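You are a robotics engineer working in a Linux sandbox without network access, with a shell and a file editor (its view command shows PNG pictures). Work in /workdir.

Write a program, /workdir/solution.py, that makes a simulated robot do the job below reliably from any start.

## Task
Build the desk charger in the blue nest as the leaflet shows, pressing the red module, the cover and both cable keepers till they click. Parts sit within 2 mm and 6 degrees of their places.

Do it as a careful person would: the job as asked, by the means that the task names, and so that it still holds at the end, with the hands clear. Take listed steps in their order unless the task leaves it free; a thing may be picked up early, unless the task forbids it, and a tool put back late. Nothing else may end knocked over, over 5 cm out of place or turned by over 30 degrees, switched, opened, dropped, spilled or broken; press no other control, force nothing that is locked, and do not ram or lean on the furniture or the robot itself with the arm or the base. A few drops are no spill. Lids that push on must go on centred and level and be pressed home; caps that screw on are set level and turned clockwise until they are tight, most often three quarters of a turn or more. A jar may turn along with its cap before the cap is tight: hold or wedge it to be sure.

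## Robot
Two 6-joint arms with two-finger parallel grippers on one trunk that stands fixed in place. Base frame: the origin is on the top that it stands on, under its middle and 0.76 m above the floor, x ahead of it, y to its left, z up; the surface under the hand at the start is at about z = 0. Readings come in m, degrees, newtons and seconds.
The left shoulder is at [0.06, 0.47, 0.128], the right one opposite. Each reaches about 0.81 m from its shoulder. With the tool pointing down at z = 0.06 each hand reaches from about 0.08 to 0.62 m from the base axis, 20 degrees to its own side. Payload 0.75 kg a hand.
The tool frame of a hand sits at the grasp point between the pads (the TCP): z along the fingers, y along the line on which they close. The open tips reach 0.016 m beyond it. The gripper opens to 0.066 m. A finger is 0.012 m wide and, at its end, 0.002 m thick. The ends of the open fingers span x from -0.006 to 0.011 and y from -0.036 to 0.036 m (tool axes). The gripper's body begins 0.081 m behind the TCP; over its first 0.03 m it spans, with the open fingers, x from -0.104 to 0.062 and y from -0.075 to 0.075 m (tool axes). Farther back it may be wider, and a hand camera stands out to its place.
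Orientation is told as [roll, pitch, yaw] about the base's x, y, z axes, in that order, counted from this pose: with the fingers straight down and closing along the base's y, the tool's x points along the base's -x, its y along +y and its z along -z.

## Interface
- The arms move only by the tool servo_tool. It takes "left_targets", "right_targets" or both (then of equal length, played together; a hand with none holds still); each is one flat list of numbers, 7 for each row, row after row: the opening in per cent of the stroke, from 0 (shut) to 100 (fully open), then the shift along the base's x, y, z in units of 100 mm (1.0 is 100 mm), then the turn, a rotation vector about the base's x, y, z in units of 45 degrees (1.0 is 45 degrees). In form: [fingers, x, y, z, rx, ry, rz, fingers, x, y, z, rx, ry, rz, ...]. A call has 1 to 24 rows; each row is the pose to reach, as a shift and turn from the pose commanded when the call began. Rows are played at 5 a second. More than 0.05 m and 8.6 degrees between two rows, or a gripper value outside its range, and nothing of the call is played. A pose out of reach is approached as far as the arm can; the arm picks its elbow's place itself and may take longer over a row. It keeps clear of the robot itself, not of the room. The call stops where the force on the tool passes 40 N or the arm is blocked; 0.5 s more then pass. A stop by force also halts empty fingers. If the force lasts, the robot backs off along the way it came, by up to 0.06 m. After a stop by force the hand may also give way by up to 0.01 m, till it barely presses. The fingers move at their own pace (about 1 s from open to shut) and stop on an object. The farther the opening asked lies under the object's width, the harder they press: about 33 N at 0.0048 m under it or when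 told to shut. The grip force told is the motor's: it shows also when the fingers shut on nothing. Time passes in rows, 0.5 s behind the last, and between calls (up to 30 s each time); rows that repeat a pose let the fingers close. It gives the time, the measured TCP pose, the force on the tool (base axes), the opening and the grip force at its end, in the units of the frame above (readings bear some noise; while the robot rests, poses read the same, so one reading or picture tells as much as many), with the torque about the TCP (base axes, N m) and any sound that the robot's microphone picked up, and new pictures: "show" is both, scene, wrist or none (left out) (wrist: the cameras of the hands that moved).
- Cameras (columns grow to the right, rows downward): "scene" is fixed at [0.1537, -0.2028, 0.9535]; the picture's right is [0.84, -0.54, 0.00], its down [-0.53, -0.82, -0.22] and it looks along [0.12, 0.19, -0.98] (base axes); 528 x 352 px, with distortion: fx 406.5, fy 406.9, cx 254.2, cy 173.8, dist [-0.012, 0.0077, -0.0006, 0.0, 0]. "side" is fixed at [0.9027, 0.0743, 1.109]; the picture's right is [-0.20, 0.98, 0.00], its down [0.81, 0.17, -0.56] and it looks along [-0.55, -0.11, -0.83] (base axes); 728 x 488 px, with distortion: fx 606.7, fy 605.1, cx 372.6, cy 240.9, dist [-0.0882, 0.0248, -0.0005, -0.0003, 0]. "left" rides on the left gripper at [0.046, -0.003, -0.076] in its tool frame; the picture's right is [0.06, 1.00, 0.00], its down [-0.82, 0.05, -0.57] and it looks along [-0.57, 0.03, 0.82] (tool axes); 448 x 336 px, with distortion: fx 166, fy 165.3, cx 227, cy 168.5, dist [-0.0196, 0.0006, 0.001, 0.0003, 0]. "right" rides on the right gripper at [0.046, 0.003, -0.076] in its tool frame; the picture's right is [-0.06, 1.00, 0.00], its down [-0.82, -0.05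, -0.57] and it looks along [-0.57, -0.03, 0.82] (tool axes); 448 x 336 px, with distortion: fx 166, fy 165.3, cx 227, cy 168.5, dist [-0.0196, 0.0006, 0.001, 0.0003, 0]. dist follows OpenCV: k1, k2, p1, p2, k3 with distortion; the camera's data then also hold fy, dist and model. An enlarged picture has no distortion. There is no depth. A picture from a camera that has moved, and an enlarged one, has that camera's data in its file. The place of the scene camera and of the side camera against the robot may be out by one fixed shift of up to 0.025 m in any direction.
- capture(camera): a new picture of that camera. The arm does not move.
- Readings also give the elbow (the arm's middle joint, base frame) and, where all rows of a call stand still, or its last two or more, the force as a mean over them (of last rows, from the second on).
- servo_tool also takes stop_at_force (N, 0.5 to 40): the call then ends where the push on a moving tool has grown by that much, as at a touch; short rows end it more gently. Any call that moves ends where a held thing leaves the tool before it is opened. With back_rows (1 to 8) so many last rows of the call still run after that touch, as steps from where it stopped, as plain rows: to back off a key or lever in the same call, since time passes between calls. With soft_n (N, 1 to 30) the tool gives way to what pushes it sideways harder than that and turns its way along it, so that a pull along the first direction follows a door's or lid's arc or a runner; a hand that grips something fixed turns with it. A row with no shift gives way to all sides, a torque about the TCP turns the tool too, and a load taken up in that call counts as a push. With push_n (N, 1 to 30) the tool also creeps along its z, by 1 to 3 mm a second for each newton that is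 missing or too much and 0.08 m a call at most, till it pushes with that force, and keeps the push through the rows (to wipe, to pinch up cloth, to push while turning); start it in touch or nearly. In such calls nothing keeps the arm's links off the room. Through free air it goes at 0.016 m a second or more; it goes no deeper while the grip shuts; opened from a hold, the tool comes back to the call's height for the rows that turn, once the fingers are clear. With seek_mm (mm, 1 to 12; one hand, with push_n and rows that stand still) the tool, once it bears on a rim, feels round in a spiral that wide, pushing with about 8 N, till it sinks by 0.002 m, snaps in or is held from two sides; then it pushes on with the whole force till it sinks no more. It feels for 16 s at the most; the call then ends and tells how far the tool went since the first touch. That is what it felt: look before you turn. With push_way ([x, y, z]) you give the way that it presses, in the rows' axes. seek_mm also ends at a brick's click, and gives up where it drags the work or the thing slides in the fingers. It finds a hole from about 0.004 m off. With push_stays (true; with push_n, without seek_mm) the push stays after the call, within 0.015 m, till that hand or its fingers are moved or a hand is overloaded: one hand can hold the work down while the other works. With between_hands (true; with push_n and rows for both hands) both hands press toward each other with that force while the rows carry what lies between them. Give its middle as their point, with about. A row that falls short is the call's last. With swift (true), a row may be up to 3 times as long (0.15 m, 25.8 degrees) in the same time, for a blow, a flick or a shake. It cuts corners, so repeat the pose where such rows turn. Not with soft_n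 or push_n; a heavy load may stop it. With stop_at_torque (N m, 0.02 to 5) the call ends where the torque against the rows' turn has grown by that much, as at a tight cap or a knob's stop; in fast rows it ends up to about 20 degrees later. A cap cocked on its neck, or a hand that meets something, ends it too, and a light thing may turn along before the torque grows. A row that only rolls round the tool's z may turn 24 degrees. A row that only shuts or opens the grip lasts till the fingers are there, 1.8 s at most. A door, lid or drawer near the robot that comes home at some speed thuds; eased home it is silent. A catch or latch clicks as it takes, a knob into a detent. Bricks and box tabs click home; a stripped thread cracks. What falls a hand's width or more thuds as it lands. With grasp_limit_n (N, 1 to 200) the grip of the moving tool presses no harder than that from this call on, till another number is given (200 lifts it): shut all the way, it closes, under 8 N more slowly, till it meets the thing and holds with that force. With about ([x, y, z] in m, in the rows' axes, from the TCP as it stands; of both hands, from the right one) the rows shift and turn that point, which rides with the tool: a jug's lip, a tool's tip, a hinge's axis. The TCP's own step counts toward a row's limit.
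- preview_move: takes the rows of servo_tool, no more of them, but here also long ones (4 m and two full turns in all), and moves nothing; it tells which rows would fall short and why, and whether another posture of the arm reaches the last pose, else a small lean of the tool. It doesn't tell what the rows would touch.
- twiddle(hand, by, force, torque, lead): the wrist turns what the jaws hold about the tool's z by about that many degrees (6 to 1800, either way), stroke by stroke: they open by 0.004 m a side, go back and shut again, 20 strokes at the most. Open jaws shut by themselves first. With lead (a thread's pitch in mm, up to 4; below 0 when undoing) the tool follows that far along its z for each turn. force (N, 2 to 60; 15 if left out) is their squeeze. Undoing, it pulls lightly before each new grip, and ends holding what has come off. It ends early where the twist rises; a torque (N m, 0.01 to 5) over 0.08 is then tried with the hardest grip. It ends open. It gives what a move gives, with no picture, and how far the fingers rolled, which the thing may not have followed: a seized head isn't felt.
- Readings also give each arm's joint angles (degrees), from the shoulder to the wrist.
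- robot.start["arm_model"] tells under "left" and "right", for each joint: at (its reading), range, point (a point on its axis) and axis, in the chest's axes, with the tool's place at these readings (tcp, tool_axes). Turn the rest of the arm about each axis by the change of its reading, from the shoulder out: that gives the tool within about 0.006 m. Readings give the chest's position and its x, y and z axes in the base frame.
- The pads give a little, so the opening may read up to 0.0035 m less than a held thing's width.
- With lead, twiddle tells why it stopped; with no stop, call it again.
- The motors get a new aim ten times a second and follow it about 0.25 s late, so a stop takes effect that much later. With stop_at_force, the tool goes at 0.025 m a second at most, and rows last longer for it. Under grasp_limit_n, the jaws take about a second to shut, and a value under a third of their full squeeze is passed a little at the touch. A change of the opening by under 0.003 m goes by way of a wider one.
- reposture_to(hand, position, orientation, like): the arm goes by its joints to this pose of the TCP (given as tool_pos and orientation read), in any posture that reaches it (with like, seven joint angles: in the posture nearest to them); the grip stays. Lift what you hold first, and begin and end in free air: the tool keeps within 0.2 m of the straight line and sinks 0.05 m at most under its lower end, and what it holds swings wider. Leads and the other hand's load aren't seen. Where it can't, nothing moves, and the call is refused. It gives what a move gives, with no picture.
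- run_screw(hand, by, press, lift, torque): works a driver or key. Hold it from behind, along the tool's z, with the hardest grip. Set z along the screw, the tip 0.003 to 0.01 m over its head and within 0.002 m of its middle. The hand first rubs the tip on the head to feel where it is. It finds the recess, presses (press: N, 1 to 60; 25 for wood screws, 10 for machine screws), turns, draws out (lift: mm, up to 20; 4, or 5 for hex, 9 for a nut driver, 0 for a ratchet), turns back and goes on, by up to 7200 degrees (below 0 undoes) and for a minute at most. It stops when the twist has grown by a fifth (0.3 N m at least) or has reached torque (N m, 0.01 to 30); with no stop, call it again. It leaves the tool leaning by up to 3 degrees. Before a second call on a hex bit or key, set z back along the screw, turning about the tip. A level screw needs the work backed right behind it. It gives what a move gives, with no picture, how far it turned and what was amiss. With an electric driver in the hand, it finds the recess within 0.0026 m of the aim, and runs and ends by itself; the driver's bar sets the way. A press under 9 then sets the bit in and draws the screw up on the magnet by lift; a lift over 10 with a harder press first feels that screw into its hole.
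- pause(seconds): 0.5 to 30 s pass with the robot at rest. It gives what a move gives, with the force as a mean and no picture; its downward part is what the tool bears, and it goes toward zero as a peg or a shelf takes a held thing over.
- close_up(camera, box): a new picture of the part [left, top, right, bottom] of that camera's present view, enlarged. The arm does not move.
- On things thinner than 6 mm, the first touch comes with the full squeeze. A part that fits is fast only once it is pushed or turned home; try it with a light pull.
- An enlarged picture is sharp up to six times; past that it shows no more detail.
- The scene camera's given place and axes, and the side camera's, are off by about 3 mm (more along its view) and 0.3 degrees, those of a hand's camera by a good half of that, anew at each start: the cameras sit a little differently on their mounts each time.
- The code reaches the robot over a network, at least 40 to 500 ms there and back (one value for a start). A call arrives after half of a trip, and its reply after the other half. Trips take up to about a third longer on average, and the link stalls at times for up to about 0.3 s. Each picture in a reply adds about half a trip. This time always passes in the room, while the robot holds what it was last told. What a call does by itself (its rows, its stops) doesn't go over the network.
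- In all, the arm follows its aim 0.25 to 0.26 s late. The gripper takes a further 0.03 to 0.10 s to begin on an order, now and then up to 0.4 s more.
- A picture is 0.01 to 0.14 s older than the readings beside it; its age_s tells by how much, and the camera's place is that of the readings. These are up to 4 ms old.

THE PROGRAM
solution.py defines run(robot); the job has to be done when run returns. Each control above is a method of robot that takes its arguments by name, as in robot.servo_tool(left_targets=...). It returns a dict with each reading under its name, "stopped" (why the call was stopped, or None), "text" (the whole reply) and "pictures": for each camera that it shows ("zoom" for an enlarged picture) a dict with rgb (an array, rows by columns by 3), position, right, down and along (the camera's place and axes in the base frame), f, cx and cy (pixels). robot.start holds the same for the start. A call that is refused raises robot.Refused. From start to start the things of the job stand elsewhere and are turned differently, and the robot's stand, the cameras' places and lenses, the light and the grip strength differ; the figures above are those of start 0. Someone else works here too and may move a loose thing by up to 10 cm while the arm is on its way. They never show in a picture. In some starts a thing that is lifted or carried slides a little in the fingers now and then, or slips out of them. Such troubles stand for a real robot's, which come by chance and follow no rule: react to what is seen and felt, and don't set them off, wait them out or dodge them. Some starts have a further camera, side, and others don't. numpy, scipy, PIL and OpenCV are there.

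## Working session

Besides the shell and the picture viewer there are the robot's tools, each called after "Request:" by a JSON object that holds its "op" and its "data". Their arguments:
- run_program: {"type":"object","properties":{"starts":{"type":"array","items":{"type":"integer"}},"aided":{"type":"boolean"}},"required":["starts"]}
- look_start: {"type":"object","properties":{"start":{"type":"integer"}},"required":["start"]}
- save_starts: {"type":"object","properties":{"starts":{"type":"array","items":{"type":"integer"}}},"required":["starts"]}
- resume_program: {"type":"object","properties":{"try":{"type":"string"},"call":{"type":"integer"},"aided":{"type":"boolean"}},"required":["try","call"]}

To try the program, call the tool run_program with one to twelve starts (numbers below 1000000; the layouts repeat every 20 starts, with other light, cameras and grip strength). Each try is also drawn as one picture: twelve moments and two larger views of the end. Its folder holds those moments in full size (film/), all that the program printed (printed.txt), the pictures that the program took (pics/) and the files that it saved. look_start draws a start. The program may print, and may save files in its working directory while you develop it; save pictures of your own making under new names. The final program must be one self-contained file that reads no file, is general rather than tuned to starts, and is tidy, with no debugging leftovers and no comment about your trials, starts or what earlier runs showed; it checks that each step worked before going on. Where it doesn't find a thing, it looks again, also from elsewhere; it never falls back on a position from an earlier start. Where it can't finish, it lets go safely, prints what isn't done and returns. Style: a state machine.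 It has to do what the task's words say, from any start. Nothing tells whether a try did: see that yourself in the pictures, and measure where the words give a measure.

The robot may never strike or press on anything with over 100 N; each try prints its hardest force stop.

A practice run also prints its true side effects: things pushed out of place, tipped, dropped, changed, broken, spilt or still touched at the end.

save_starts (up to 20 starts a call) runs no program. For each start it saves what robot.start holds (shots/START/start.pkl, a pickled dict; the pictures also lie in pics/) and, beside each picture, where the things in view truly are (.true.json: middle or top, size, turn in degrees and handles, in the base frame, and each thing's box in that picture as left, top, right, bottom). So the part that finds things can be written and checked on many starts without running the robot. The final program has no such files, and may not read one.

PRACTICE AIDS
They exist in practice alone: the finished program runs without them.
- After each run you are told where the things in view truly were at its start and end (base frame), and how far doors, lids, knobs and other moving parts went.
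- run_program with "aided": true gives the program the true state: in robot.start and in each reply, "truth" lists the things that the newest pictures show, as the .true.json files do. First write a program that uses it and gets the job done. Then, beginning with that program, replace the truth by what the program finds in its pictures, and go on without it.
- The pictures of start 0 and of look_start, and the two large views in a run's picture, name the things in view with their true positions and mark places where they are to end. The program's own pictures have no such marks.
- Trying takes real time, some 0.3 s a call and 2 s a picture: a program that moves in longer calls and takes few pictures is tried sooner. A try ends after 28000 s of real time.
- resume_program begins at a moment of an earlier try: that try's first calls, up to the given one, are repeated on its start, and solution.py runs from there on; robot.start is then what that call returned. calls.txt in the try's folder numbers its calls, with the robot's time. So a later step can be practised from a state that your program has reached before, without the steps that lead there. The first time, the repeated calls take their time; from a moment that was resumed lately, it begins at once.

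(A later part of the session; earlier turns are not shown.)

```bash
cd /workdir; for r in 141 143 144; do echo == $r; grep TRIAL runs/026_start$r/log.txt | sed -E 's/ +/ /g; s/\[ /[/g; s/TRIAL //' | cut -c1-250; done
```

```text
== 141
setup long axis . radial 0.91 lean 15
0 mode 0 d [-0.29 -0.49 -0.07] (0.5 -0.9 6.3 | -0.2 -0.5 0.0 F3) (0.9 -1.2 6.2 | 0.1 -0.4 -0.2 F3) (0.6 -1.1 6.2 | -0.1 -0.4 -0.2 F3) (2.4 -1.2 6.0 | -0.2 -0.4 -0.2 F5) seen (2.8 -2.1 6.3 | -0.0 0.1 -0.3 F5)
1 mode 1 d [0.68 -0.14 -0.12] (1.7 0.0 6.0 | 0.1 -0.3 -0.1 F4) (2.0 0.8 6.0 | -0.0 -0.5 -0.3 F3) (2.6 -0.0 5.8 | -0.0 -0.5 -0.3 F4) (2.9 0.2 5.5 | -0.2 -0.5 -0.1 F3) seen (3.8 -0.8 6.1 | 0.2 -0.1 -1.8 F3)
2 mode 0 d [-0.24 -0.17 0.08] (0.9 0.3 5.9 | 0.0 -0.3 0.1 F5) (1.3 -0.5 5.8 | 0.0 -0.4 0.1 F6) (1.2 -0.5 5.7 | -0.1 -0.3 0.0 F5) (-0.4 0.7 -0.6 | 0.3 0.2 0.1 F-3) SNAP
== 143
setup long axis . radial 0.07 lean 0
0 mode 0 d [0.6 0.54 0.04] (-0.8 1.7 6.2 | 0.3 0.0 0.0 F3) (-0.3 4.1 6.3 | 0.6 0.1 -0.3 F5) (-0.7 4.1 6.3 | 0.8 -0.0 -0.3 F7) (-0.6 3.9 6.2 | 0.6 0.0 0.1 F5) seen (-0.4 3.5 7.0 | 0.0 0.9 0.3 F5)
1 mode 1 d [0.22 0.42 0.05] (-0.9 1.9 6.6 | 0.7 0.1 0.1 F6) (-0.8 2.4 6.2 | 0.4 -0.0 0.0 F3) (-0.8 1.5 3.1 | 0.0 -0.1 -0.1 F-0) seen (-0.6 1.2 3.9 | -0.1 -2.9 0.4 F-0)
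2 mode 0 d [-0.89 -0.29 -0.31] (-1.6 0.9 6.6 | 0.4 0.0 -0.2 F7) (-1.1 1.0 6.5 | 0.3 0.1 -0.8 F7) (-1.4 1.8 6.2 | 0.3 -0.2 -0.3 F4) (-1.2 2.0 5.8 | 0.3 0.1 -0.2 F6) seen (-1.1 1.7 6.2 | 0.4 -0.0 0.3 F6)
3 mode 1 d [-0.59 0.17 -0.09] (-0.8 -0.0 6.2 | 0.2 -0.0 -0.2 F5) (-2.1 2.1 6.0 | 0.3 0.1 -0.0 F4) (-2.2 2.1 5.9 | 0.0 0.1 -0.1 F5) (-1.0 1.4 2.3 | -0.0 -0.2 -0.0 F2) seen (-0.6 1.0 3.4 | -0.3 -3.1 0.3 F2)
4 mode 0 d [0.38 0.05 0.09] (0.4 0.5 6.3 | 0.3 0.1 -0.1 F6) (-0.1 -0.2 2.6 | -0.2 0.2 0.3 F-2) seen (0.3 -0.6 2.5 | 0.0 3.1 -0.0 F-2)
5 mode 1 d [0.42 -0.95 -0.3 ] (-0.1 1.4 5.8 | 0.5 0.1 -0.3 F3) (0.1 -0.2 3.0 | -0.0 -0.1 -0.0 F-1) seen (0.5 -0.3 3.2 | 0.4 3.1 -0.5 F-1)
6 mode 0 d [-1.1 0.22 0.68] (-1.9 0.7 6.4 | 0.2 0.2 0.8 F2) (-2.3 2.2 6.2 | 0.4 0.1 0.6 F5) (-2.2 2.0 6.1 | 0.3 0.2 0.4 F1) (-2.1 1.8 6.1 | 0.5 0.1 0.5 F2) seen (-2.1 1.3 6.2 | 0.3 0.0 0.7 F2)
7 mode 1 d [0.28 0.59 0.06] (-0.5 1.5 6.3 | 0.2 0.1 0.2 F5) (-1.0 2.2 5.4 | 0.3 -0.2 0.4 F3) (-0.5 -0.1 2.7 | -0.2 0.1 -0.2 F-3) seen (-0.5 -0.6 3.2 | -0.4 -3.3 0.0 F-3)
8 mode 0 d [-0.78 0.41 -0.45] (-0.7 1.5 6.2 | 0.3 0.0 -0.4 F3) (-0.9 3.5 6.3 | 0.5 0.2 -1.0 F3) (-1.2 3.3 6.4 | 0.8 0.2 -0.9 F5) (-0.3 3.5 6.3 | 0.5 0.2 -0.8 F4) seen (-0.2 3.1 6.7 | 0.2 0.6 -0.6 F4)
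9 mode 1 d [-0.02 -0.19 0.16] (-1.2 -0.4 6.7 | 0.3 0.2 0.2 F2) (-0.7 1.6 5.6 | 0.2 0.0 0.3 F2) (0.0 0.7 2.0 | 0.1 0.2 0.2 F0) seen (0.3 0.7 2.5 | -0.0 -2.3 0.4 F0)
10 mode 0 d [0.68 -0.12 -0.43] (0.2 1.3 6.4 | 0.3 0.1 -0.6 F4) (0.7 0.2 1.1 | -0.5 0.0 -0.3 F-3) seen (0.8 -0.4 1.5 | -0.5 -0.4 -0.4 F-3)
11 mode 1 d [-0.25 -0.29 0.02] (-0.0 1.4 6.2 | 0.2 0.0 0.0 F4) (-0.6 -0.5 2.8 | -0.2 -0.0 -0.4 F-3) seen (-0.4 -0.8 3.1 | -0.5 -3.2 -0.2 F-3)
seek text ['clock: 860.4', "right joints allow a turn about the tool's z of: [80.0, -260.0]", 'the right tool went since the first touch: [-0.0006, -0.001, -0.0029]', 'chest position: [0.0001, 0.0, 0.1281]']
12 mode 2 d [0.62 -0.75 -0.28] (0.4 -0.0 4.4 | 0.2 0.1 -0.1 F-1) (0.0 0.2 -0.0 | 0.6 0.3 -0.1 F2) seen (0.4 -0.2 0.4 | 0.2 0.2 -0.0 F2)
== 144
setup long axis . radial 0.10 lean 29
0 mode 0 d [0.9 0.15 0.32] (0.5 -0.4 6.5 | -0.3 -0.1 0.6 F-0) (0.9 -0.7 6.4 | -0.3 -0.3 0.4 F-1) (0.3 -0.1 6.3 | -0.3 -0.2 0.4 F-1) (1.2 -0.5 6.4 | -0.4 0.0 0.2 F1) seen (1.7 -0.5 6.4 | -0.4 0.1 0.8 F1)
1 mode 1 d [-0.14 -0.31 0.21] (-0.4 -1.1 6.1 | -0.4 -0.2 0.4 F-1) (-0.2 -1.1 6.3 | -0.2 -0.1 0.2 F-1) (-0.9 -1.3 6.3 | -0.3 0.1 0.0 F-1) (-1.2 0.2 6.5 | -0.3 0.2 -0.1 F0) seen (-0.6 -0.0 6.7 | -0.3 0.3 0.2 F0)
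2 mode 0 d [0.21 -0.07 0.26] (0.9 -1.4 6.4 | -0.3 -0.2 0.4 F-0) (0.3 -0.9 5.8 | -0.5 -0.3 0.4 F1) (-0.0 -0.9 5.9 | -0.1 -0.4 0.1 F0) (-0.0 -1.7 6.2 | -0.7 -0.2 0.3 F2) seen (0.6 -1.9 6.3 | -0.7 -0.0 0.7 F2)
3 mode 1 d [0.23 0.32 -0.28] (0.6 -0.7 6.1 | -0.3 -0.1 -0.3 F1) (-0.5 -0.5 6.2 | -0.2 -0.1 -0.1 F1) (-0.4 0.2 3.3 | 0.0 0.0 -0.2 F-2) seen (-0.3 0.0 3.6 | 0.0 3.6 0.7 F-2)
4 mode 0 d [0.25 0.32 -0.15] (0.5 0.2 5.8 | -0.1 -0.1 -0.2 F-2) (1.2 0.5 4.5 | 0.1 -0.0 -0.3 F-2) (-0.7 1.1 3.5 | 0.0 0.1 -0.4 F-1) SNAP
```

```bash
cd /workdir; for r in 145 147 149 153; do echo == $r; grep TRIAL runs/026_start$r/log.txt | sed -E 's/ +/ /g; s/\[ /[/g; s/TRIAL //' | cut -c1-250; done
```

```text
== 145
setup long axis . radial 1.00 lean 4
0 mode 0 d [1.12 0.18 -0.43] (1.1 0.5 7.0 | -0.1 0.2 -0.5 F5) (-0.7 -0.6 3.7 | -0.0 0.0 -0.1 F0) seen (-0.7 0.0 3.6 | -0.2 -3.5 0.5 F0)
1 mode 1 d [-0.43 0.48 -0.97] (-2.3 0.3 7.0 | -0.0 0.4 -0.9 F6) (-3.3 0.3 4.8 | -0.2 0.5 -1.5 F-1) (-3.4 3.1 3.5 | 0.2 0.4 -1.5 F-1) seen (-3.4 4.0 3.4 | -0.3 -3.9 -2.0 F-1)
2 mode 0 d [0.63 -0.41 0.05] (-1.1 0.2 7.0 | 0.0 0.5 -0.1 F5) (-3.4 1.1 6.8 | -0.1 0.8 -0.3 F3) (-3.8 1.6 6.8 | -0.1 0.9 -0.6 F3) (-3.4 2.3 4.7 | -0.2 0.6 -0.6 F-0) seen (-3.4 2.7 4.8 | -0.6 -2.6 -0.6 F-0)
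3 mode 1 d [-0.77 0.05 -0.61] (-2.6 -0.8 7.3 | -0.1 0.6 -0.4 F3) (-3.6 2.6 4.0 | 0.2 0.2 -1.2 F-1) seen (-3.3 3.3 3.7 | -0.0 -3.7 -1.2 F-1)
4 mode 0 d [0.08 -0.51 -0.02] (-0.8 -0.2 6.8 | 0.0 0.5 0.0 F4) (-3.0 0.9 6.8 | 0.0 0.6 -0.2 F1) (-4.1 0.9 6.7 | -0.0 0.9 -0.6 F3) (-4.4 1.1 4.5 | -0.1 0.7 -0.7 F-0) seen (-4.1 1.7 4.5 | -0.2 -2.0 -0.4 F-0)
5 mode 1 d [0.66 -0.88 0.38] (-0.6 -0.8 6.9 | -0.0 0.4 0.5 F4) (-1.5 0.7 6.6 | 0.1 0.5 -0.0 F3) (-1.6 0.4 6.5 | 0.2 0.6 0.1 F4) (-1.9 1.0 6.0 | -0.1 0.6 0.0 F4) seen (-1.9 1.4 6.3 | -0.1 0.2 0.5 F4)
6 mode 0 d [-0.18 -0.26 0.41] (-2.2 0.1 6.9 | -0.0 0.6 0.3 F3) (-3.4 0.9 6.7 | -0.1 0.8 0.1 F2) (-4.7 -0.5 6.6 | 0.2 0.8 0.5 F2) (-4.3 -1.7 4.5 | -0.2 0.7 0.6 F-2) seen (-4.0 -0.9 4.5 | -0.5 -3.1 0.7 F-2)
7 mode 1 d [-0.95 0.77 -0.08] (-3.0 0.5 6.9 | 0.0 0.5 -0.1 F4) (-5.4 1.2 6.6 | -0.2 0.8 -0.3 F2) (-4.2 0.6 3.3 | -0.1 0.4 -0.0 F-1) seen (-4.1 1.2 3.0 | -0.2 -3.3 -0.1 F-1)
8 mode 0 d [-0.68 -0.35 -0.35] (-3.5 -0.3 6.8 | -0.0 0.7 -0.1 F4) (-4.8 -1.7 6.7 | -0.1 1.0 -0.4 F1) (-5.5 -0.9 6.5 | -0.2 1.1 -0.6 F-1) (-5.0 0.5 4.2 | 0.0 0.8 -0.8 F-1) seen (-4.6 1.0 4.1 | 0.4 -2.5 -1.6 F-1)
9 mode 1 d [-0.68 0.16 0.1 ] (-3.3 -0.1 6.8 | -0.1 0.6 0.5 F4) (-4.8 -1.0 4.2 | -0.2 0.6 0.3 F-1) seen (-4.6 -0.5 4.0 | -0.1 -1.8 1.0 F-1)
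10 mode 0 d [0.04 -0.85 0.13] (-3.7 -2.0 6.1 | 0.1 1.1 0.5 F-2) (-3.9 -2.2 4.8 | -0.1 0.6 0.4 F-3) (-4.3 -0.7 4.0 | -0.1 0.6 0.1 F-4) seen (-4.1 -0.5 3.7 | -0.3 -2.6 0.8 F-4)
11 mode 1 d [0.36 0.95 -0.41] (-3.2 -0.6 6.3 | -0.0 0.8 0.0 F-2) (-3.5 -0.9 5.9 | -0.3 0.7 -0.3 F-5) (-4.3 2.0 4.3 | -0.0 0.5 -0.8 F-3) seen (-3.7 2.8 3.8 | -0.3 -2.2 -1.1 F-3)
seek text ['clock: 747.2', "right joints allow a turn about the tool's z of: [130.0, -220.0]", 'the right tool went since the first touch: [-0.0014, -0.0031, -0.0012]', 'chest position: [-0.0, -0.0002, 0.128]']
12 mode 2 d [0.5 0.78 -0.26] (-1.3 1.1 6.4 | 0.0 0.6 -0.5 F3) (0.6 0.8 5.3 | -0.5 4.6 -1.3 F12) seen (1.1 1.3 5.7 | -1.2 0.5 -1.3 F12)
== 147
setup long axis . radial 0.83 lean 1
0 mode 0 d [-0.49 -0.05 0.04] (-0.3 -0.3 6.4 | 0.1 0.2 0.4 F3) (-0.9 -0.6 2.4 | -0.2 -0.1 0.3 F-0) seen (-0.7 0.8 2.8 | -0.0 -1.0 0.1 F-0)
1 mode 1 d [-0.64 0.01 -0.12] (-1.0 -0.1 6.6 | 0.2 0.4 -0.3 F6) (-4.4 -0.9 6.4 | 0.2 0.6 0.5 F1) (-3.8 -1.0 4.0 | 0.1 0.4 0.3 F-0) seen (-3.6 -0.1 4.0 | -0.1 -2.9 1.1 F-0)
2 mode 0 d [-1.05 0.04 0.23] (-3.1 -1.2 5.8 | 0.1 0.5 0.5 F4) (-3.9 -1.0 3.8 | 0.3 0.2 0.8 F-2) seen (-3.9 -0.0 4.0 | 0.1 -2.9 1.0 F-2)
3 mode 1 d [-0.01 0.82 0.19] (-2.9 -1.0 6.5 | 0.2 0.6 0.9 F2) (-3.9 -0.7 3.9 | 0.1 0.5 0.8 F-2) seen (-3.7 0.1 4.1 | -0.3 -3.0 1.3 F-2)
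4 mode 0 d [-0.69 -0.09 -0.35] (-0.2 -0.8 1.6 | -0.1 -0.1 -0.2 F-3) (-0.9 -0.4 1.9 | -0.0 -0.2 -0.4 F-2) seen (-0.5 0.2 2.0 | -0.0 -0.7 -0.4 F-2)
5 mode 1 d [1.01 0.3 -0.11] (-0.1 0.1 6.6 | 0.2 0.3 0.0 F4) (-1.1 2.8 6.9 | 0.4 0.5 -0.4 F3) (-1.1 2.9 6.7 | 0.6 0.6 -0.5 F1) (-2.1 2.9 6.5 | 0.4 0.7 -0.8 F3) seen (-1.8 4.0 6.8 | 0.4 -0.2 -1.0 F3)
6 mode 0 d [0.1 0.66 -0.4 ] (-0.3 1.6 6.8 | 0.2 0.4 -0.5 F2) (-1.6 3.2 6.9 | 0.2 0.6 -0.8 F0) (-3.2 2.6 6.7 | 0.2 0.7 -0.8 F2) (-2.9 3.9 6.6 | 0.3 0.6 -1.0 F3) seen (-2.5 4.7 6.7 | 0.3 -0.1 -1.0 F3)
7 mode 1 d [-0.93 0.92 0.14] (-1.5 0.9 6.3 | 0.2 0.4 0.1 F2) (-3.4 2.9 6.4 | 0.4 0.7 -0.0 F2) (-3.9 2.6 6.2 | 0.3 0.9 0.0 F2) (-4.2 2.6 4.5 | 0.2 0.5 -0.5 F-4) seen (-4.0 3.9 4.7 | 0.1 -3.7 -0.7 F-4)
8 mode 0 d [0.28 -0.55 -0.37] (-0.7 0.2 4.6 | 0.1 0.1 -0.4 F-0) (-0.8 -0.2 1.9 | 0.0 -0.2 -0.4 F-2) seen (-0.2 0.7 2.3 | 0.1 -2.0 -0.3 F-2)
9 mode 1 d [-0.03 0.39 -0.38] (0.6 -0.6 2.3 | -0.0 -0.1 -0.1 F-3) (-0.2 -0.3 0.6 | -0.2 -0.3 -0.3 F-5) SNAP
== 149
setup long axis . radial 0.98 lean 1
0 mode 0 d [0.09 -0.79 0.14] (-0.4 -0.1 4.6 | 0.1 0.1 -0.2 F-0) (-0.6 -1.3 3.1 | 0.1 0.1 0.2 F-0) seen (-0.0 -0.4 2.8 | 0.1 -3.0 0.2 F-0)
1 mode 1 d [-0.19 -0.11 0.26] (-1.4 -0.1 6.3 | -0.0 0.4 0.1 F3) (-3.2 0.3 6.2 | -0.1 0.5 0.0 F4) (-3.7 0.3 6.1 | -0.0 0.6 0.0 F3) (-5.2 0.6 5.9 | -0.0 0.8 -0.3 F3) seen (-4.6 1.2 6.0 | -0.0 -0.2 0.5 F3)
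2 mode 0 d [0.05 0.78 0.39] (-1.4 0.2 6.3 | -0.1 0.3 -0.0 F4) (-0.2 -0.3 2.9 | -0.1 -0.0 0.3 F-1) seen (0.3 0.3 3.1 | 0.0 -3.4 0.2 F-1)
3 mode 1 d [-0.09 -0.06 0.28] (-0.6 -0.6 4.9 | -0.1 0.1 0.4 F-0) (-0.1 -1.2 1.3 | 0.0 -0.4 0.3 F-0) seen (-0.1 -0.6 1.4 | 0.1 0.9 0.0 F-0)
4 mode 0 d [0.17 -0.63 0.52] (-1.0 -0.6 6.6 | -0.0 0.4 0.7 F3) (-2.1 -2.3 6.7 | -0.2 0.4 0.3 F4) (-3.0 -2.0 6.4 | -0.2 0.5 0.6 F3) (-2.5 -1.7 6.4 | -0.1 0.5 0.6 F2) seen (-2.4 -1.5 7.0 | 0.3 -0.6 0.7 F2)
5 mode 1 d [-0.27 0.31 -0.87] (-1.6 -0.0 6.7 | -0.2 0.2 -0.7 F3) (-2.6 -0.1 2.8 | 0.0 0.0 -0.8 F-1) seen (-1.9 0.3 3.2 | -0.3 -3.2 0.1 F-1)
6 mode 0 d [0.57 -0.03 0.19] (-1.0 -0.2 6.5 | -0.0 0.2 0.2 F3) (-0.5 -0.8 2.9 | -0.0 -0.1 0.3 F-0) seen (-0.9 -0.3 3.5 | -0.3 -1.7 0.1 F-0)
7 mode 1 d [1.04 0.48 0.15] (0.1 0.4 6.3 | -0.0 0.2 0.1 F3) (-0.1 -0.4 1.7 | 0.0 -0.1 0.4 F-1) seen (0.1 0.2 1.8 | -0.0 -1.3 0.3 F-1)
8 mode 0 d [-0.02 -0.46 -0.64] (-0.2 -0.3 6.4 | -0.0 0.2 -0.7 F1) (0.2 -1.3 1.3 | -0.1 -0.2 -0.5 F-2) seen (0.2 -0.8 1.3 | 0.1 0.9 -0.5 F-2)
9 mode 1 d [0.46 -0.34 0.24] (0.3 -0.6 6.6 | -0.0 0.2 0.1 F3) (-0.7 -0.9 3.2 | -0.1 -0.0 0.1 F0) seen (-0.8 -0.2 3.3 | -0.1 -3.0 -0.2 F0)
10 mode 0 d [-0.09 -0.61 -0.04] (-1.1 -0.7 6.6 | -0.0 0.2 -0.1 F2) (-2.7 -3.1 6.0 | -0.1 0.6 0.1 F1) (-2.8 -3.4 5.9 | -0.2 0.8 0.2 F2) (-1.9 -2.8 6.0 | -0.1 0.5 0.2 F3) seen (-1.7 -2.3 6.4 | 0.4 0.3 -0.2 F3)
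11 mode 1 d [1.05 -0.33 -0.5 ] (-0.1 -0.9 6.3 | -0.1 0.6 -0.5 F1) (-0.0 -0.8 1.8 | 0.0 0.1 -0.5 F-1) seen (-0.6 -0.4 2.0 | 0.1 -1.6 -0.4 F-1)
seek text ['clock: 705.6', "left joints allow a turn about the tool's z of: [160.0, -190.0]", 'the left tool went since the first touch: [0.0024, 0.0003, -0.005]', 'chest position: [0.0, -0.0, 0.128]']
12 mode 2 d [0.33 -0.02 -0.53] (-1.1 0.1 6.2 | -0.0 0.3 -0.8 F2) (-2.7 -2.4 1.2 | 0.7 1.5 0.4 F12) seen (-2.2 -1.7 2.9 | 0.5 -3.3 -0.2 F12)
== 153
setup long axis . radial 0.91 lean 2
0 mode 0 d [-0.41 -0.55 0. ] (-0.0 -1.3 7.2 | -0.2 0.1 -0.0 F5) (-1.5 -2.4 5.2 | -0.3 0.3 -0.4 F2) (-1.9 -1.7 3.5 | -0.3 0.3 -0.0 F-2) seen (-1.2 -1.1 3.8 | 0.1 -3.8 -0.4 F-2)
1 mode 1 d [-0.78 0.48 -0.12] (-1.2 0.1 7.4 | -0.2 0.3 -0.2 F3) (-2.9 -1.0 3.4 | -0.4 0.3 -0.7 F0) seen (-2.4 -0.5 3.7 | -0.3 -3.5 -1.0 F0)
2 mode 0 d [0.2 0.63 -0.01] (-0.7 0.6 7.2 | -0.1 0.3 -0.1 F4) (-0.4 -0.6 2.4 | -0.1 0.1 0.0 F-3) seen (0.1 -0.0 1.9 | -0.0 -0.0 0.1 F-3)
3 mode 1 d [-0.97 0.77 -0.11] (-2.3 -0.3 7.2 | -0.3 0.4 -0.0 F6) (-3.0 -0.9 3.5 | -0.4 0.2 -0.5 F-0) seen (-1.9 -0.5 3.7 | -0.3 -3.3 -0.7 F-0)
4 mode 0 d [-0.75 0.28 -0.34] (-2.7 0.3 6.8 | -0.2 0.5 -0.4 F4) (-4.1 -1.2 6.6 | -0.5 0.5 -0.7 F3) (-4.7 -1.0 6.7 | -0.6 0.7 -0.7 F4) (-4.8 -0.5 3.5 | -0.3 0.6 -0.2 F-4) seen (-4.0 -0.2 3.5 | -0.1 -3.3 -0.5 F-4)
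5 mode 1 d [0.09 0.62 -0.17] (-2.9 0.8 6.3 | -0.1 0.6 0.1 F0) (-4.2 2.4 3.6 | -0.1 0.4 -0.7 F-1) seen (-3.4 3.0 3.8 | 0.0 -2.8 -0.9 F-1)
6 mode 0 d [-1.2 0.21 -0.27] (-2.2 -1.2 6.8 | -0.2 0.2 -0.4 F4) (-4.3 -1.3 6.5 | -0.6 0.5 -0.7 F1) (-5.0 -1.2 6.6 | -0.6 0.7 -0.5 F1) (-4.4 -0.5 3.7 | -0.4 0.4 -0.4 F-2) seen (-3.5 -0.0 3.7 | -0.1 -2.7 -1.1 F-2)
7 mode 1 d [0.3 0.11 0.03] (-2.6 0.9 6.6 | -0.2 0.6 -0.1 F-1) (-4.0 2.2 3.7 | -0.4 0.4 -0.8 F-4) seen (-3.2 2.8 3.7 | -0.1 -2.9 -0.9 F-4)
8 mode 0 d [0.18 -0.18 -0.06] (-0.4 -0.1 4.6 | -0.1 0.2 -0.1 F0) (-0.9 0.0 2.2 | 0.2 0.0 -0.2 F-2) seen (-0.4 0.5 2.2 | 0.4 -1.4 -0.1 F-2)
9 mode 1 d [0.56 -0.63 -0.33] (-0.2 -0.6 6.7 | -0.0 0.5 -0.1 F3) (-1.1 -0.3 2.4 | -0.0 -0.1 -0.7 F-2) seen (-0.6 0.1 2.7 | 0.3 -2.2 -0.3 F-2)
10 mode 0 d [0.23 0.56 -0.17] (-0.9 -0.0 6.7 | -0.3 0.4 -0.0 F3) (-1.2 -0.0 2.5 | -0.1 -0.1 -0.1 F-1) seen (-1.1 0.7 3.2 | 0.2 -2.4 0.1 F-1)
11 mode 1 d [1.15 -0.43 0.14] (-1.1 -1.0 6.6 | 0.0 0.5 0.2 F2) (-2.5 -2.9 6.6 | -0.4 0.7 0.4 F1) (-2.0 -3.4 6.6 | -0.2 0.6 0.7 F1) (-2.0 -3.7 6.6 | -0.3 0.7 0.7 F1) seen (-1.2 -3.1 6.6 | -0.1 0.2 0.8 F1)
seek text ['clock: 688.8', "left joints allow a turn about the tool's z of: [100.0, -240.0]", 'the left tool went since the first touch: [-0.0006, 0.0019, -0.0006]', 'chest position: [0.0001, -0.0, 0.128]']
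12 mode 2 d [-0.63 0.37 0.11] (-2.1 -0.0 7.1 | -0.4 0.6 0.0 F2) (-2.9 0.2 6.0 | -1.0 2.3 0.3 F7) seen (-2.3 0.8 6.0 | -0.6 0.4 0.7 F7)
```

```bash
cd /workdir; cat src/e_find.py; ls runs/026_start140/v | awk -F. '$1+0>=240 && $1+0<=290' | tr '\n' ' '
```

```text
# ---------------------------------------------------------------- recognising things

# For each colour: its hue and how far that may be off, and its ranges of saturation and value.
# In a model, a second word after the colour marks a detail that counts on its own.
SHADES = {
    'black': (0, 180, 0.0, 0.3, 0.0, 0.36), 'grey': (0, 180, 0.0, 0.2, 0.14, 0.68), 'metal': (0, 180, 0.0, 0.24, 0.12, 1.0),
    'steel': (0, 180, 0.0, 0.24, 0.33, 1.0), 'white': (0, 180, 0.0, 0.24, 0.4, 1.0),
    'blue': (219, 12, 0.3, 1.0, 0.15, 1.0), 'navy': (223, 12, 0.28, 1.0, 0.15, 0.85), 'red': (0, 10, 0.35, 1.0, 0.15, 1.0),
    'orange': (24, 8, 0.5, 1.0, 0.2, 1.0), 'gold': (42, 14, 0.25, 1.0, 0.3, 1.0), 'yellow': (53, 10, 0.38, 1.0, 0.2, 1.0),
    'green': (134, 18, 0.2, 1.0, 0.1, 0.9), 'mint': (124, 16, 0.27, 0.6, 0.3, 1.0),
    'gleam': (45, 40, 0.03, 0.3, 0.7, 1.0),
}
# How some colours look where they mirror the lamps, and how much that counts.
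SHEENS = {'black': ('grey', 0.7), 'gold': ('gleam', 1.0)}


def likeness(rgb, colour, lenience=1.0):
    """How well each pixel, in an array of rows, suits the colour: 0 to 1."""
    colour = colour.split()[0]
    hue, off, s0, s1, v0, v1 = SHADES[colour]
    h, s, v = np.moveaxis(cv2.cvtColor(rgb / np.float32(255), cv2.COLOR_RGB2HSV), -1, 0)
    miss = np.maximum.reduce([(np.abs((h - hue + 180) % 360 - 180) - off) / 10, (s0 - s) / 0.1,
                              (s - s1) / 0.1 * np.minimum(v / 0.25 / lenience, 1) ** 2, (v0 - v) / 0.1,
                              (np.minimum(v, 1) - v1) / 0.1])
    sheen, credit = SHEENS.get(colour, (None, 0))
    return np.clip(1 - miss / lenience, credit and credit * likeness(rgb, sheen, lenience), 1)


def colour_match(view, model, T):
    """The share of the visible surface that has the right colour, and a bonus for each colour seen."""
    eye = apply(inv(T), view.camera[:3, 3])
    index = model.faces_seen(eye)
    index = index[view.free(apply(T, model.skin[index]))]
    if len(index) < 5:
        return 0.0, 0.0
    rgb = view.sample(view.rgb, view.project(apply(T, model.skin[index]))[0][None])
    weight = (model.skin_normal[index] * unit(eye - model.skin[index])).sum(1)
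    total, bonus = 0.0, 0.0
    for k, colour in enumerate(model.colours):
        mine = model.skin_colour[index] == k
        if mine.any():
            match = likeness(rgb[:, mine], colour)[0] @ weight[mine]
            total += match
            bonus += (match / weight[mine].sum() - 0.5) * min(1.0, weight[mine].sum() / 4)
    return total / weight.sum(), bonus


class Sighting:
    """A pose of a thing, and how well one picture bears it out."""

    def __init__(self, view, model, T):
        self.T, self.support, self.colour, self.score = T, 0.0, 0.0, -9.0
        contour = Contour(view, model, T, 700)
        self.share = contour.share
        if len(contour.index) > 5:
            contour.lay(T)
            contour.search(4)
            found, lengths = contour.support(), contour.weight * contour.length / contour.weight.sum()
            self.support = found @ lengths / contour.length
            self.colour, bonus = colour_match(view, model, T)
            for k, colour in enumerate(model.colours):
                detail = lengths * (contour.colours == k).any(1) * (' ' in colour)
                bonus += 2.5 * (found - 0.4) @ detail / max(detail.sum(), 14)
            self.score = (self.support - 0.3) * np.sqrt(contour.length / (5 * model.size)) + 0.5 * (self.colour - 1) + 0.1 * bonus


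def lying_ways(kind, step, rests=None):
    """The distinct rotations in which the thing may rest on a level surface."""
    ways = []
    for up in kind.rests if rests is None else rests:
        period = 360 / len(kind.twins) if abs(up[2]) > 0.5 else 360
        ways += [rot(Z * yaw) @ aligning(up, Z) for yaw in np.arange(0, period, step)]
    return ways


def twin_near(kind, T, near):
    """Of the poses in which the thing looks the same as in T, the one nearest to another."""
    return min((T @ twin for twin in kind.twins), key=lambda U: angle(U @ inv(near)))


def distinct(kind, poses, most):
    kept = []
    for T in poses:
        middle = apply(T, kind.model.middle)
        if all(np.linalg.norm(middle - apply(U, kind.model.middle)) > 0.25 * kind.model.size
               or angle(twin_near(kind, T, U) @ inv(U)) > 17 for U in kept):
            kept.append(T)
        if len(kept) == most:
            break
    return kept


def recognise(view, kind, place, reach, room=None, firmness=(0,) * 6):
    """The likeliest poses of a thing whose middle is within reach of a place, best first.

    room: what the thing may lie or lean on; without it, it is flat on the table.
    firmness: for each axis, how much the fit keeps to the resting pose that it starts from.
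    """
    model, floors = kind.model, room.floors(place, reach + 0.3 * kind.model.size) if room else [0]
    scale = view.f / view.project(np.array([place[0], place[1], max(floors)]))[1]
    matcher = Matcher(view, 80 / (scale * model.size))
    widths = [w for w in (14, 9, 6, 4, 2.5, 1.6) if w < 0.04 * scale * model.size] + [1.0]

    def matched(poses, span, most):
        ranked = sorted((matcher.best(model, T, span * scale) for T in poses), key=lambda found: -found[0])
        return distinct(kind, (T for _, T in ranked if not room or room.bears(model, T)), most)

    def fitted(poses):
        hold, doubt = np.diag(np.add([0.02, 0.02, 0.05, 0.02, 0.02, 0.01], firmness)), np.diag(np.square([1, 1, 1.3, 1.2, 1.2, 3]))
        for rank, T in enumerate(poses):
            fits = [fit(model, T, [view], widths, (T, hold), 300)]
            if rank < 4 and not any(firmness):
                fits.append(fit(model, anneal(model, T, view, doubt, rank), [view], widths[-3:], (T, hold), 300))
            yield Sighting(view, model, max(fits, key=lambda found: found[1])[0])

    level = [kind.resting(R, place, floor) for R in lying_ways(kind, 10) for floor in floors]
    found = list(fitted(matched(level, reach, 8)))
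    if len(floors) > 1 and max([0] + [s.support for s in found]) < 0.68:
        ranked = sorted((matcher.best(model, T, reach * scale) for T in level[::len(floors)]), key=lambda found: -found[0])
        leaning = [kind.resting(rot(rot(Z * way) @ X * lean) @ T[:3, :3], apply(T, model.middle), min(floors))
                   for T in distinct(kind, [T for _, T in ranked], 4) for way in range(0, 360, 45) for lean in (17, 34)]
        found += fitted(matched(leaning, 0.25 * model.size, 5))
    found.sort(key=lambda s: -s.score)
    kept = distinct(kind, [s.T for s in found], 5)
    return [s for s in found if any(s.T is T for T in kept)]


def weighed(views, kind, poses):
    """Rival accounts of how a thing lies, best first; each is a sighting in each view, near one of the poses."""
    model = kind.model

    def sighted(view, T, mm):
        middle, doubt = apply(T, model.middle), np.diag([mm ** 2] * 3 + [3.0 ** 2] * 3)
        for ray in (unit(middle - other.camera[:3, 3]) for other in (view, views[-1])):
            doubt[:3, :3] += 2 * mm ** 2 * np.outer(ray, ray)
        doubt = lever(T[:3, 3] - middle) @ doubt @ lever(T[:3, 3] - middle).T
        starts = [T] + [anneal(model, T, view, doubt, seed) for seed in range(2)]
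        fits = [fit(model, start, [view], (2.5, 1.6, 1.0), (T, np.linalg.inv(doubt)), 300) for start in starts]
        return Sighting(view, model, max(fits, key=lambda found: found[1])[0])

    def merit(rival):
        return sum(seen.score for seen in rival)

    rivals = [[sighted(view, T, 1.8) for view in views] for T in distinct(kind, poses, 5)]
    for best in sorted(rivals, key=merit)[-1:]:
        rivals += [[sighted(view, seen.T @ flip, 0.7) for view, seen in zip(views, best)] for flip in kind.flips]
    rivals.sort(key=merit, reverse=True)
    kept = distinct(kind, [rival[-1].T for rival in rivals], 3)
    return [(merit(rival), rival) for rival in rivals if any(rival[-1].T is T for T in kept)]


def silhouette(view, points, margin):
    """The pixels within the margin, in mm, of the hull of some points."""
    mask = cv2.fillConvexPoly(np.zeros(view.shape[::-1], np.uint8), cv2.convexHull(view.project(points)[0].astype(np.int32)), 1)
    size = np.ones((2 * round(abs(margin) * view.f / view.camera[2, 3]) + 1,) * 2)
    return (cv2.dilate if margin > 0 else cv2.erode)(mask, size) > 0


def foreign(view, tray):
    """The pixels of a top view that show neither the bare mat nor the bare tray."""
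    red, green, blue = np.moveaxis(view.rgb, -1, 0)
    mat = (green > 1.04 * red + 1) & (green > 0.97 * blue) & (green > 1.03 * (red + blue) / 2 + 1)
    edges = np.sqrt((view.dx ** 2 + view.dy ** 2).sum(2)) > 5 + 0.04 * green
    hull = apply(tray.pose, TRAY.model.hull)
    top, whole = silhouette(view, hull[hull[:, 2] > TRAY_TOP / 2], -2), silhouette(view, hull, 2)
    found = np.where(whole, edges & top, edges | ~mat).astype(np.uint8)
    return cv2.morphologyEx(found, cv2.MORPH_CLOSE, cv2.getStructuringElement(cv2.MORPH_ELLIPSE, (11, 11))) > 0


def likely_places(view, kind, most, strange=None):
    """The places in a top view where the thing's edges and colours match best.

    strange: the pixels that nothing explains so far; a small thing has to be an island of them.
    """
    model, scale = kind.model, view.f / view.camera[2, 3]
    matcher = Matcher(view, 6.6 / np.sqrt(model.size) / scale)
    shape = np.round(view.shape * matcher.zoom).astype(int)
    width = 0.13 * model.size * scale * matcher.zoom

    def blurred(image, widths=1):
        return cv2.GaussianBlur(cv2.resize(image.astype(np.float32), tuple(shape), interpolation=cv2.INTER_AREA), (0, 0), widths * width)

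    shares = np.bincount(model.skin_colour, minlength=len(model.colours)) / len(model.skin)
    weight = sum(np.minimum(blurred(likeness(view.rgb, colour, 1.5), 1 if share > 0.9 else 1.6), 0.6 * share)
                 for colour, share in zip(model.colours, shares)) ** 2 / 0.36
    if strange is not None:
        weight *= np.minimum(blurred(strange) / 0.6, 1) * np.clip(1.3 - 1.8 * blurred(strange, 5), 0, 1)
    edges, cell = np.zeros_like(weight), int(0.21 * view.f * matcher.zoom)
    for u, v in itertools.product(range(0, shape[0], cell), range(0, shape[1], cell)):
        area = edges[v:v + cell, u:u + cell]
        if weight[v:v + cell, u:u + cell].max() > 0.25 * weight.max():
            place = view.on_level((np.array([u, v]) + cell / 2) / matcher.zoom, 10)
            for R in lying_ways(kind, 100 / np.sqrt(model.size)):
                T = kind.resting(R, place, 0 if kind in (NEST, TRAY) else TRAY_TOP / 2)
                middle = view.project(apply(T, model.middle))[0]
                first = np.array([u, v]) - np.round((middle + 0.5) * matcher.zoom - 0.5).astype(int)
                np.maximum(area, matcher.scores(model, T, first, area.shape[::-1]), out=area)
    merit, places = edges * weight, []
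    while len(places) < most and merit.max() > 0.03:
        pixel = np.unravel_index(merit.argmax(), merit.shape)[::-1]
        places.append(view.on_level((np.array(pixel) + 0.5) / matcher.zoom - 0.5, 0.5 * (TRAY_TOP + model.middle[2])))
        cv2.circle(merit, tuple(map(int, pixel)), int(4 * width), 0, -1)
    return places
0241.pkl 0241.png 0241o.png 0248.pkl 0248.png 0248o.png 0251.pkl 0251.png 0251o.png 0258.pkl 0258.png 0260.pkl 0260.png 0262.pkl 0262.png 0264.pkl 0264.png 0264o.png 0267.pkl 0267.png 0267o.png 0276.pkl 0276.png 0276o.png 0279.pkl 0279.png 0279o.png 0286.pkl 0286.png 0288.pkl 0288.png 0288o.png 
```

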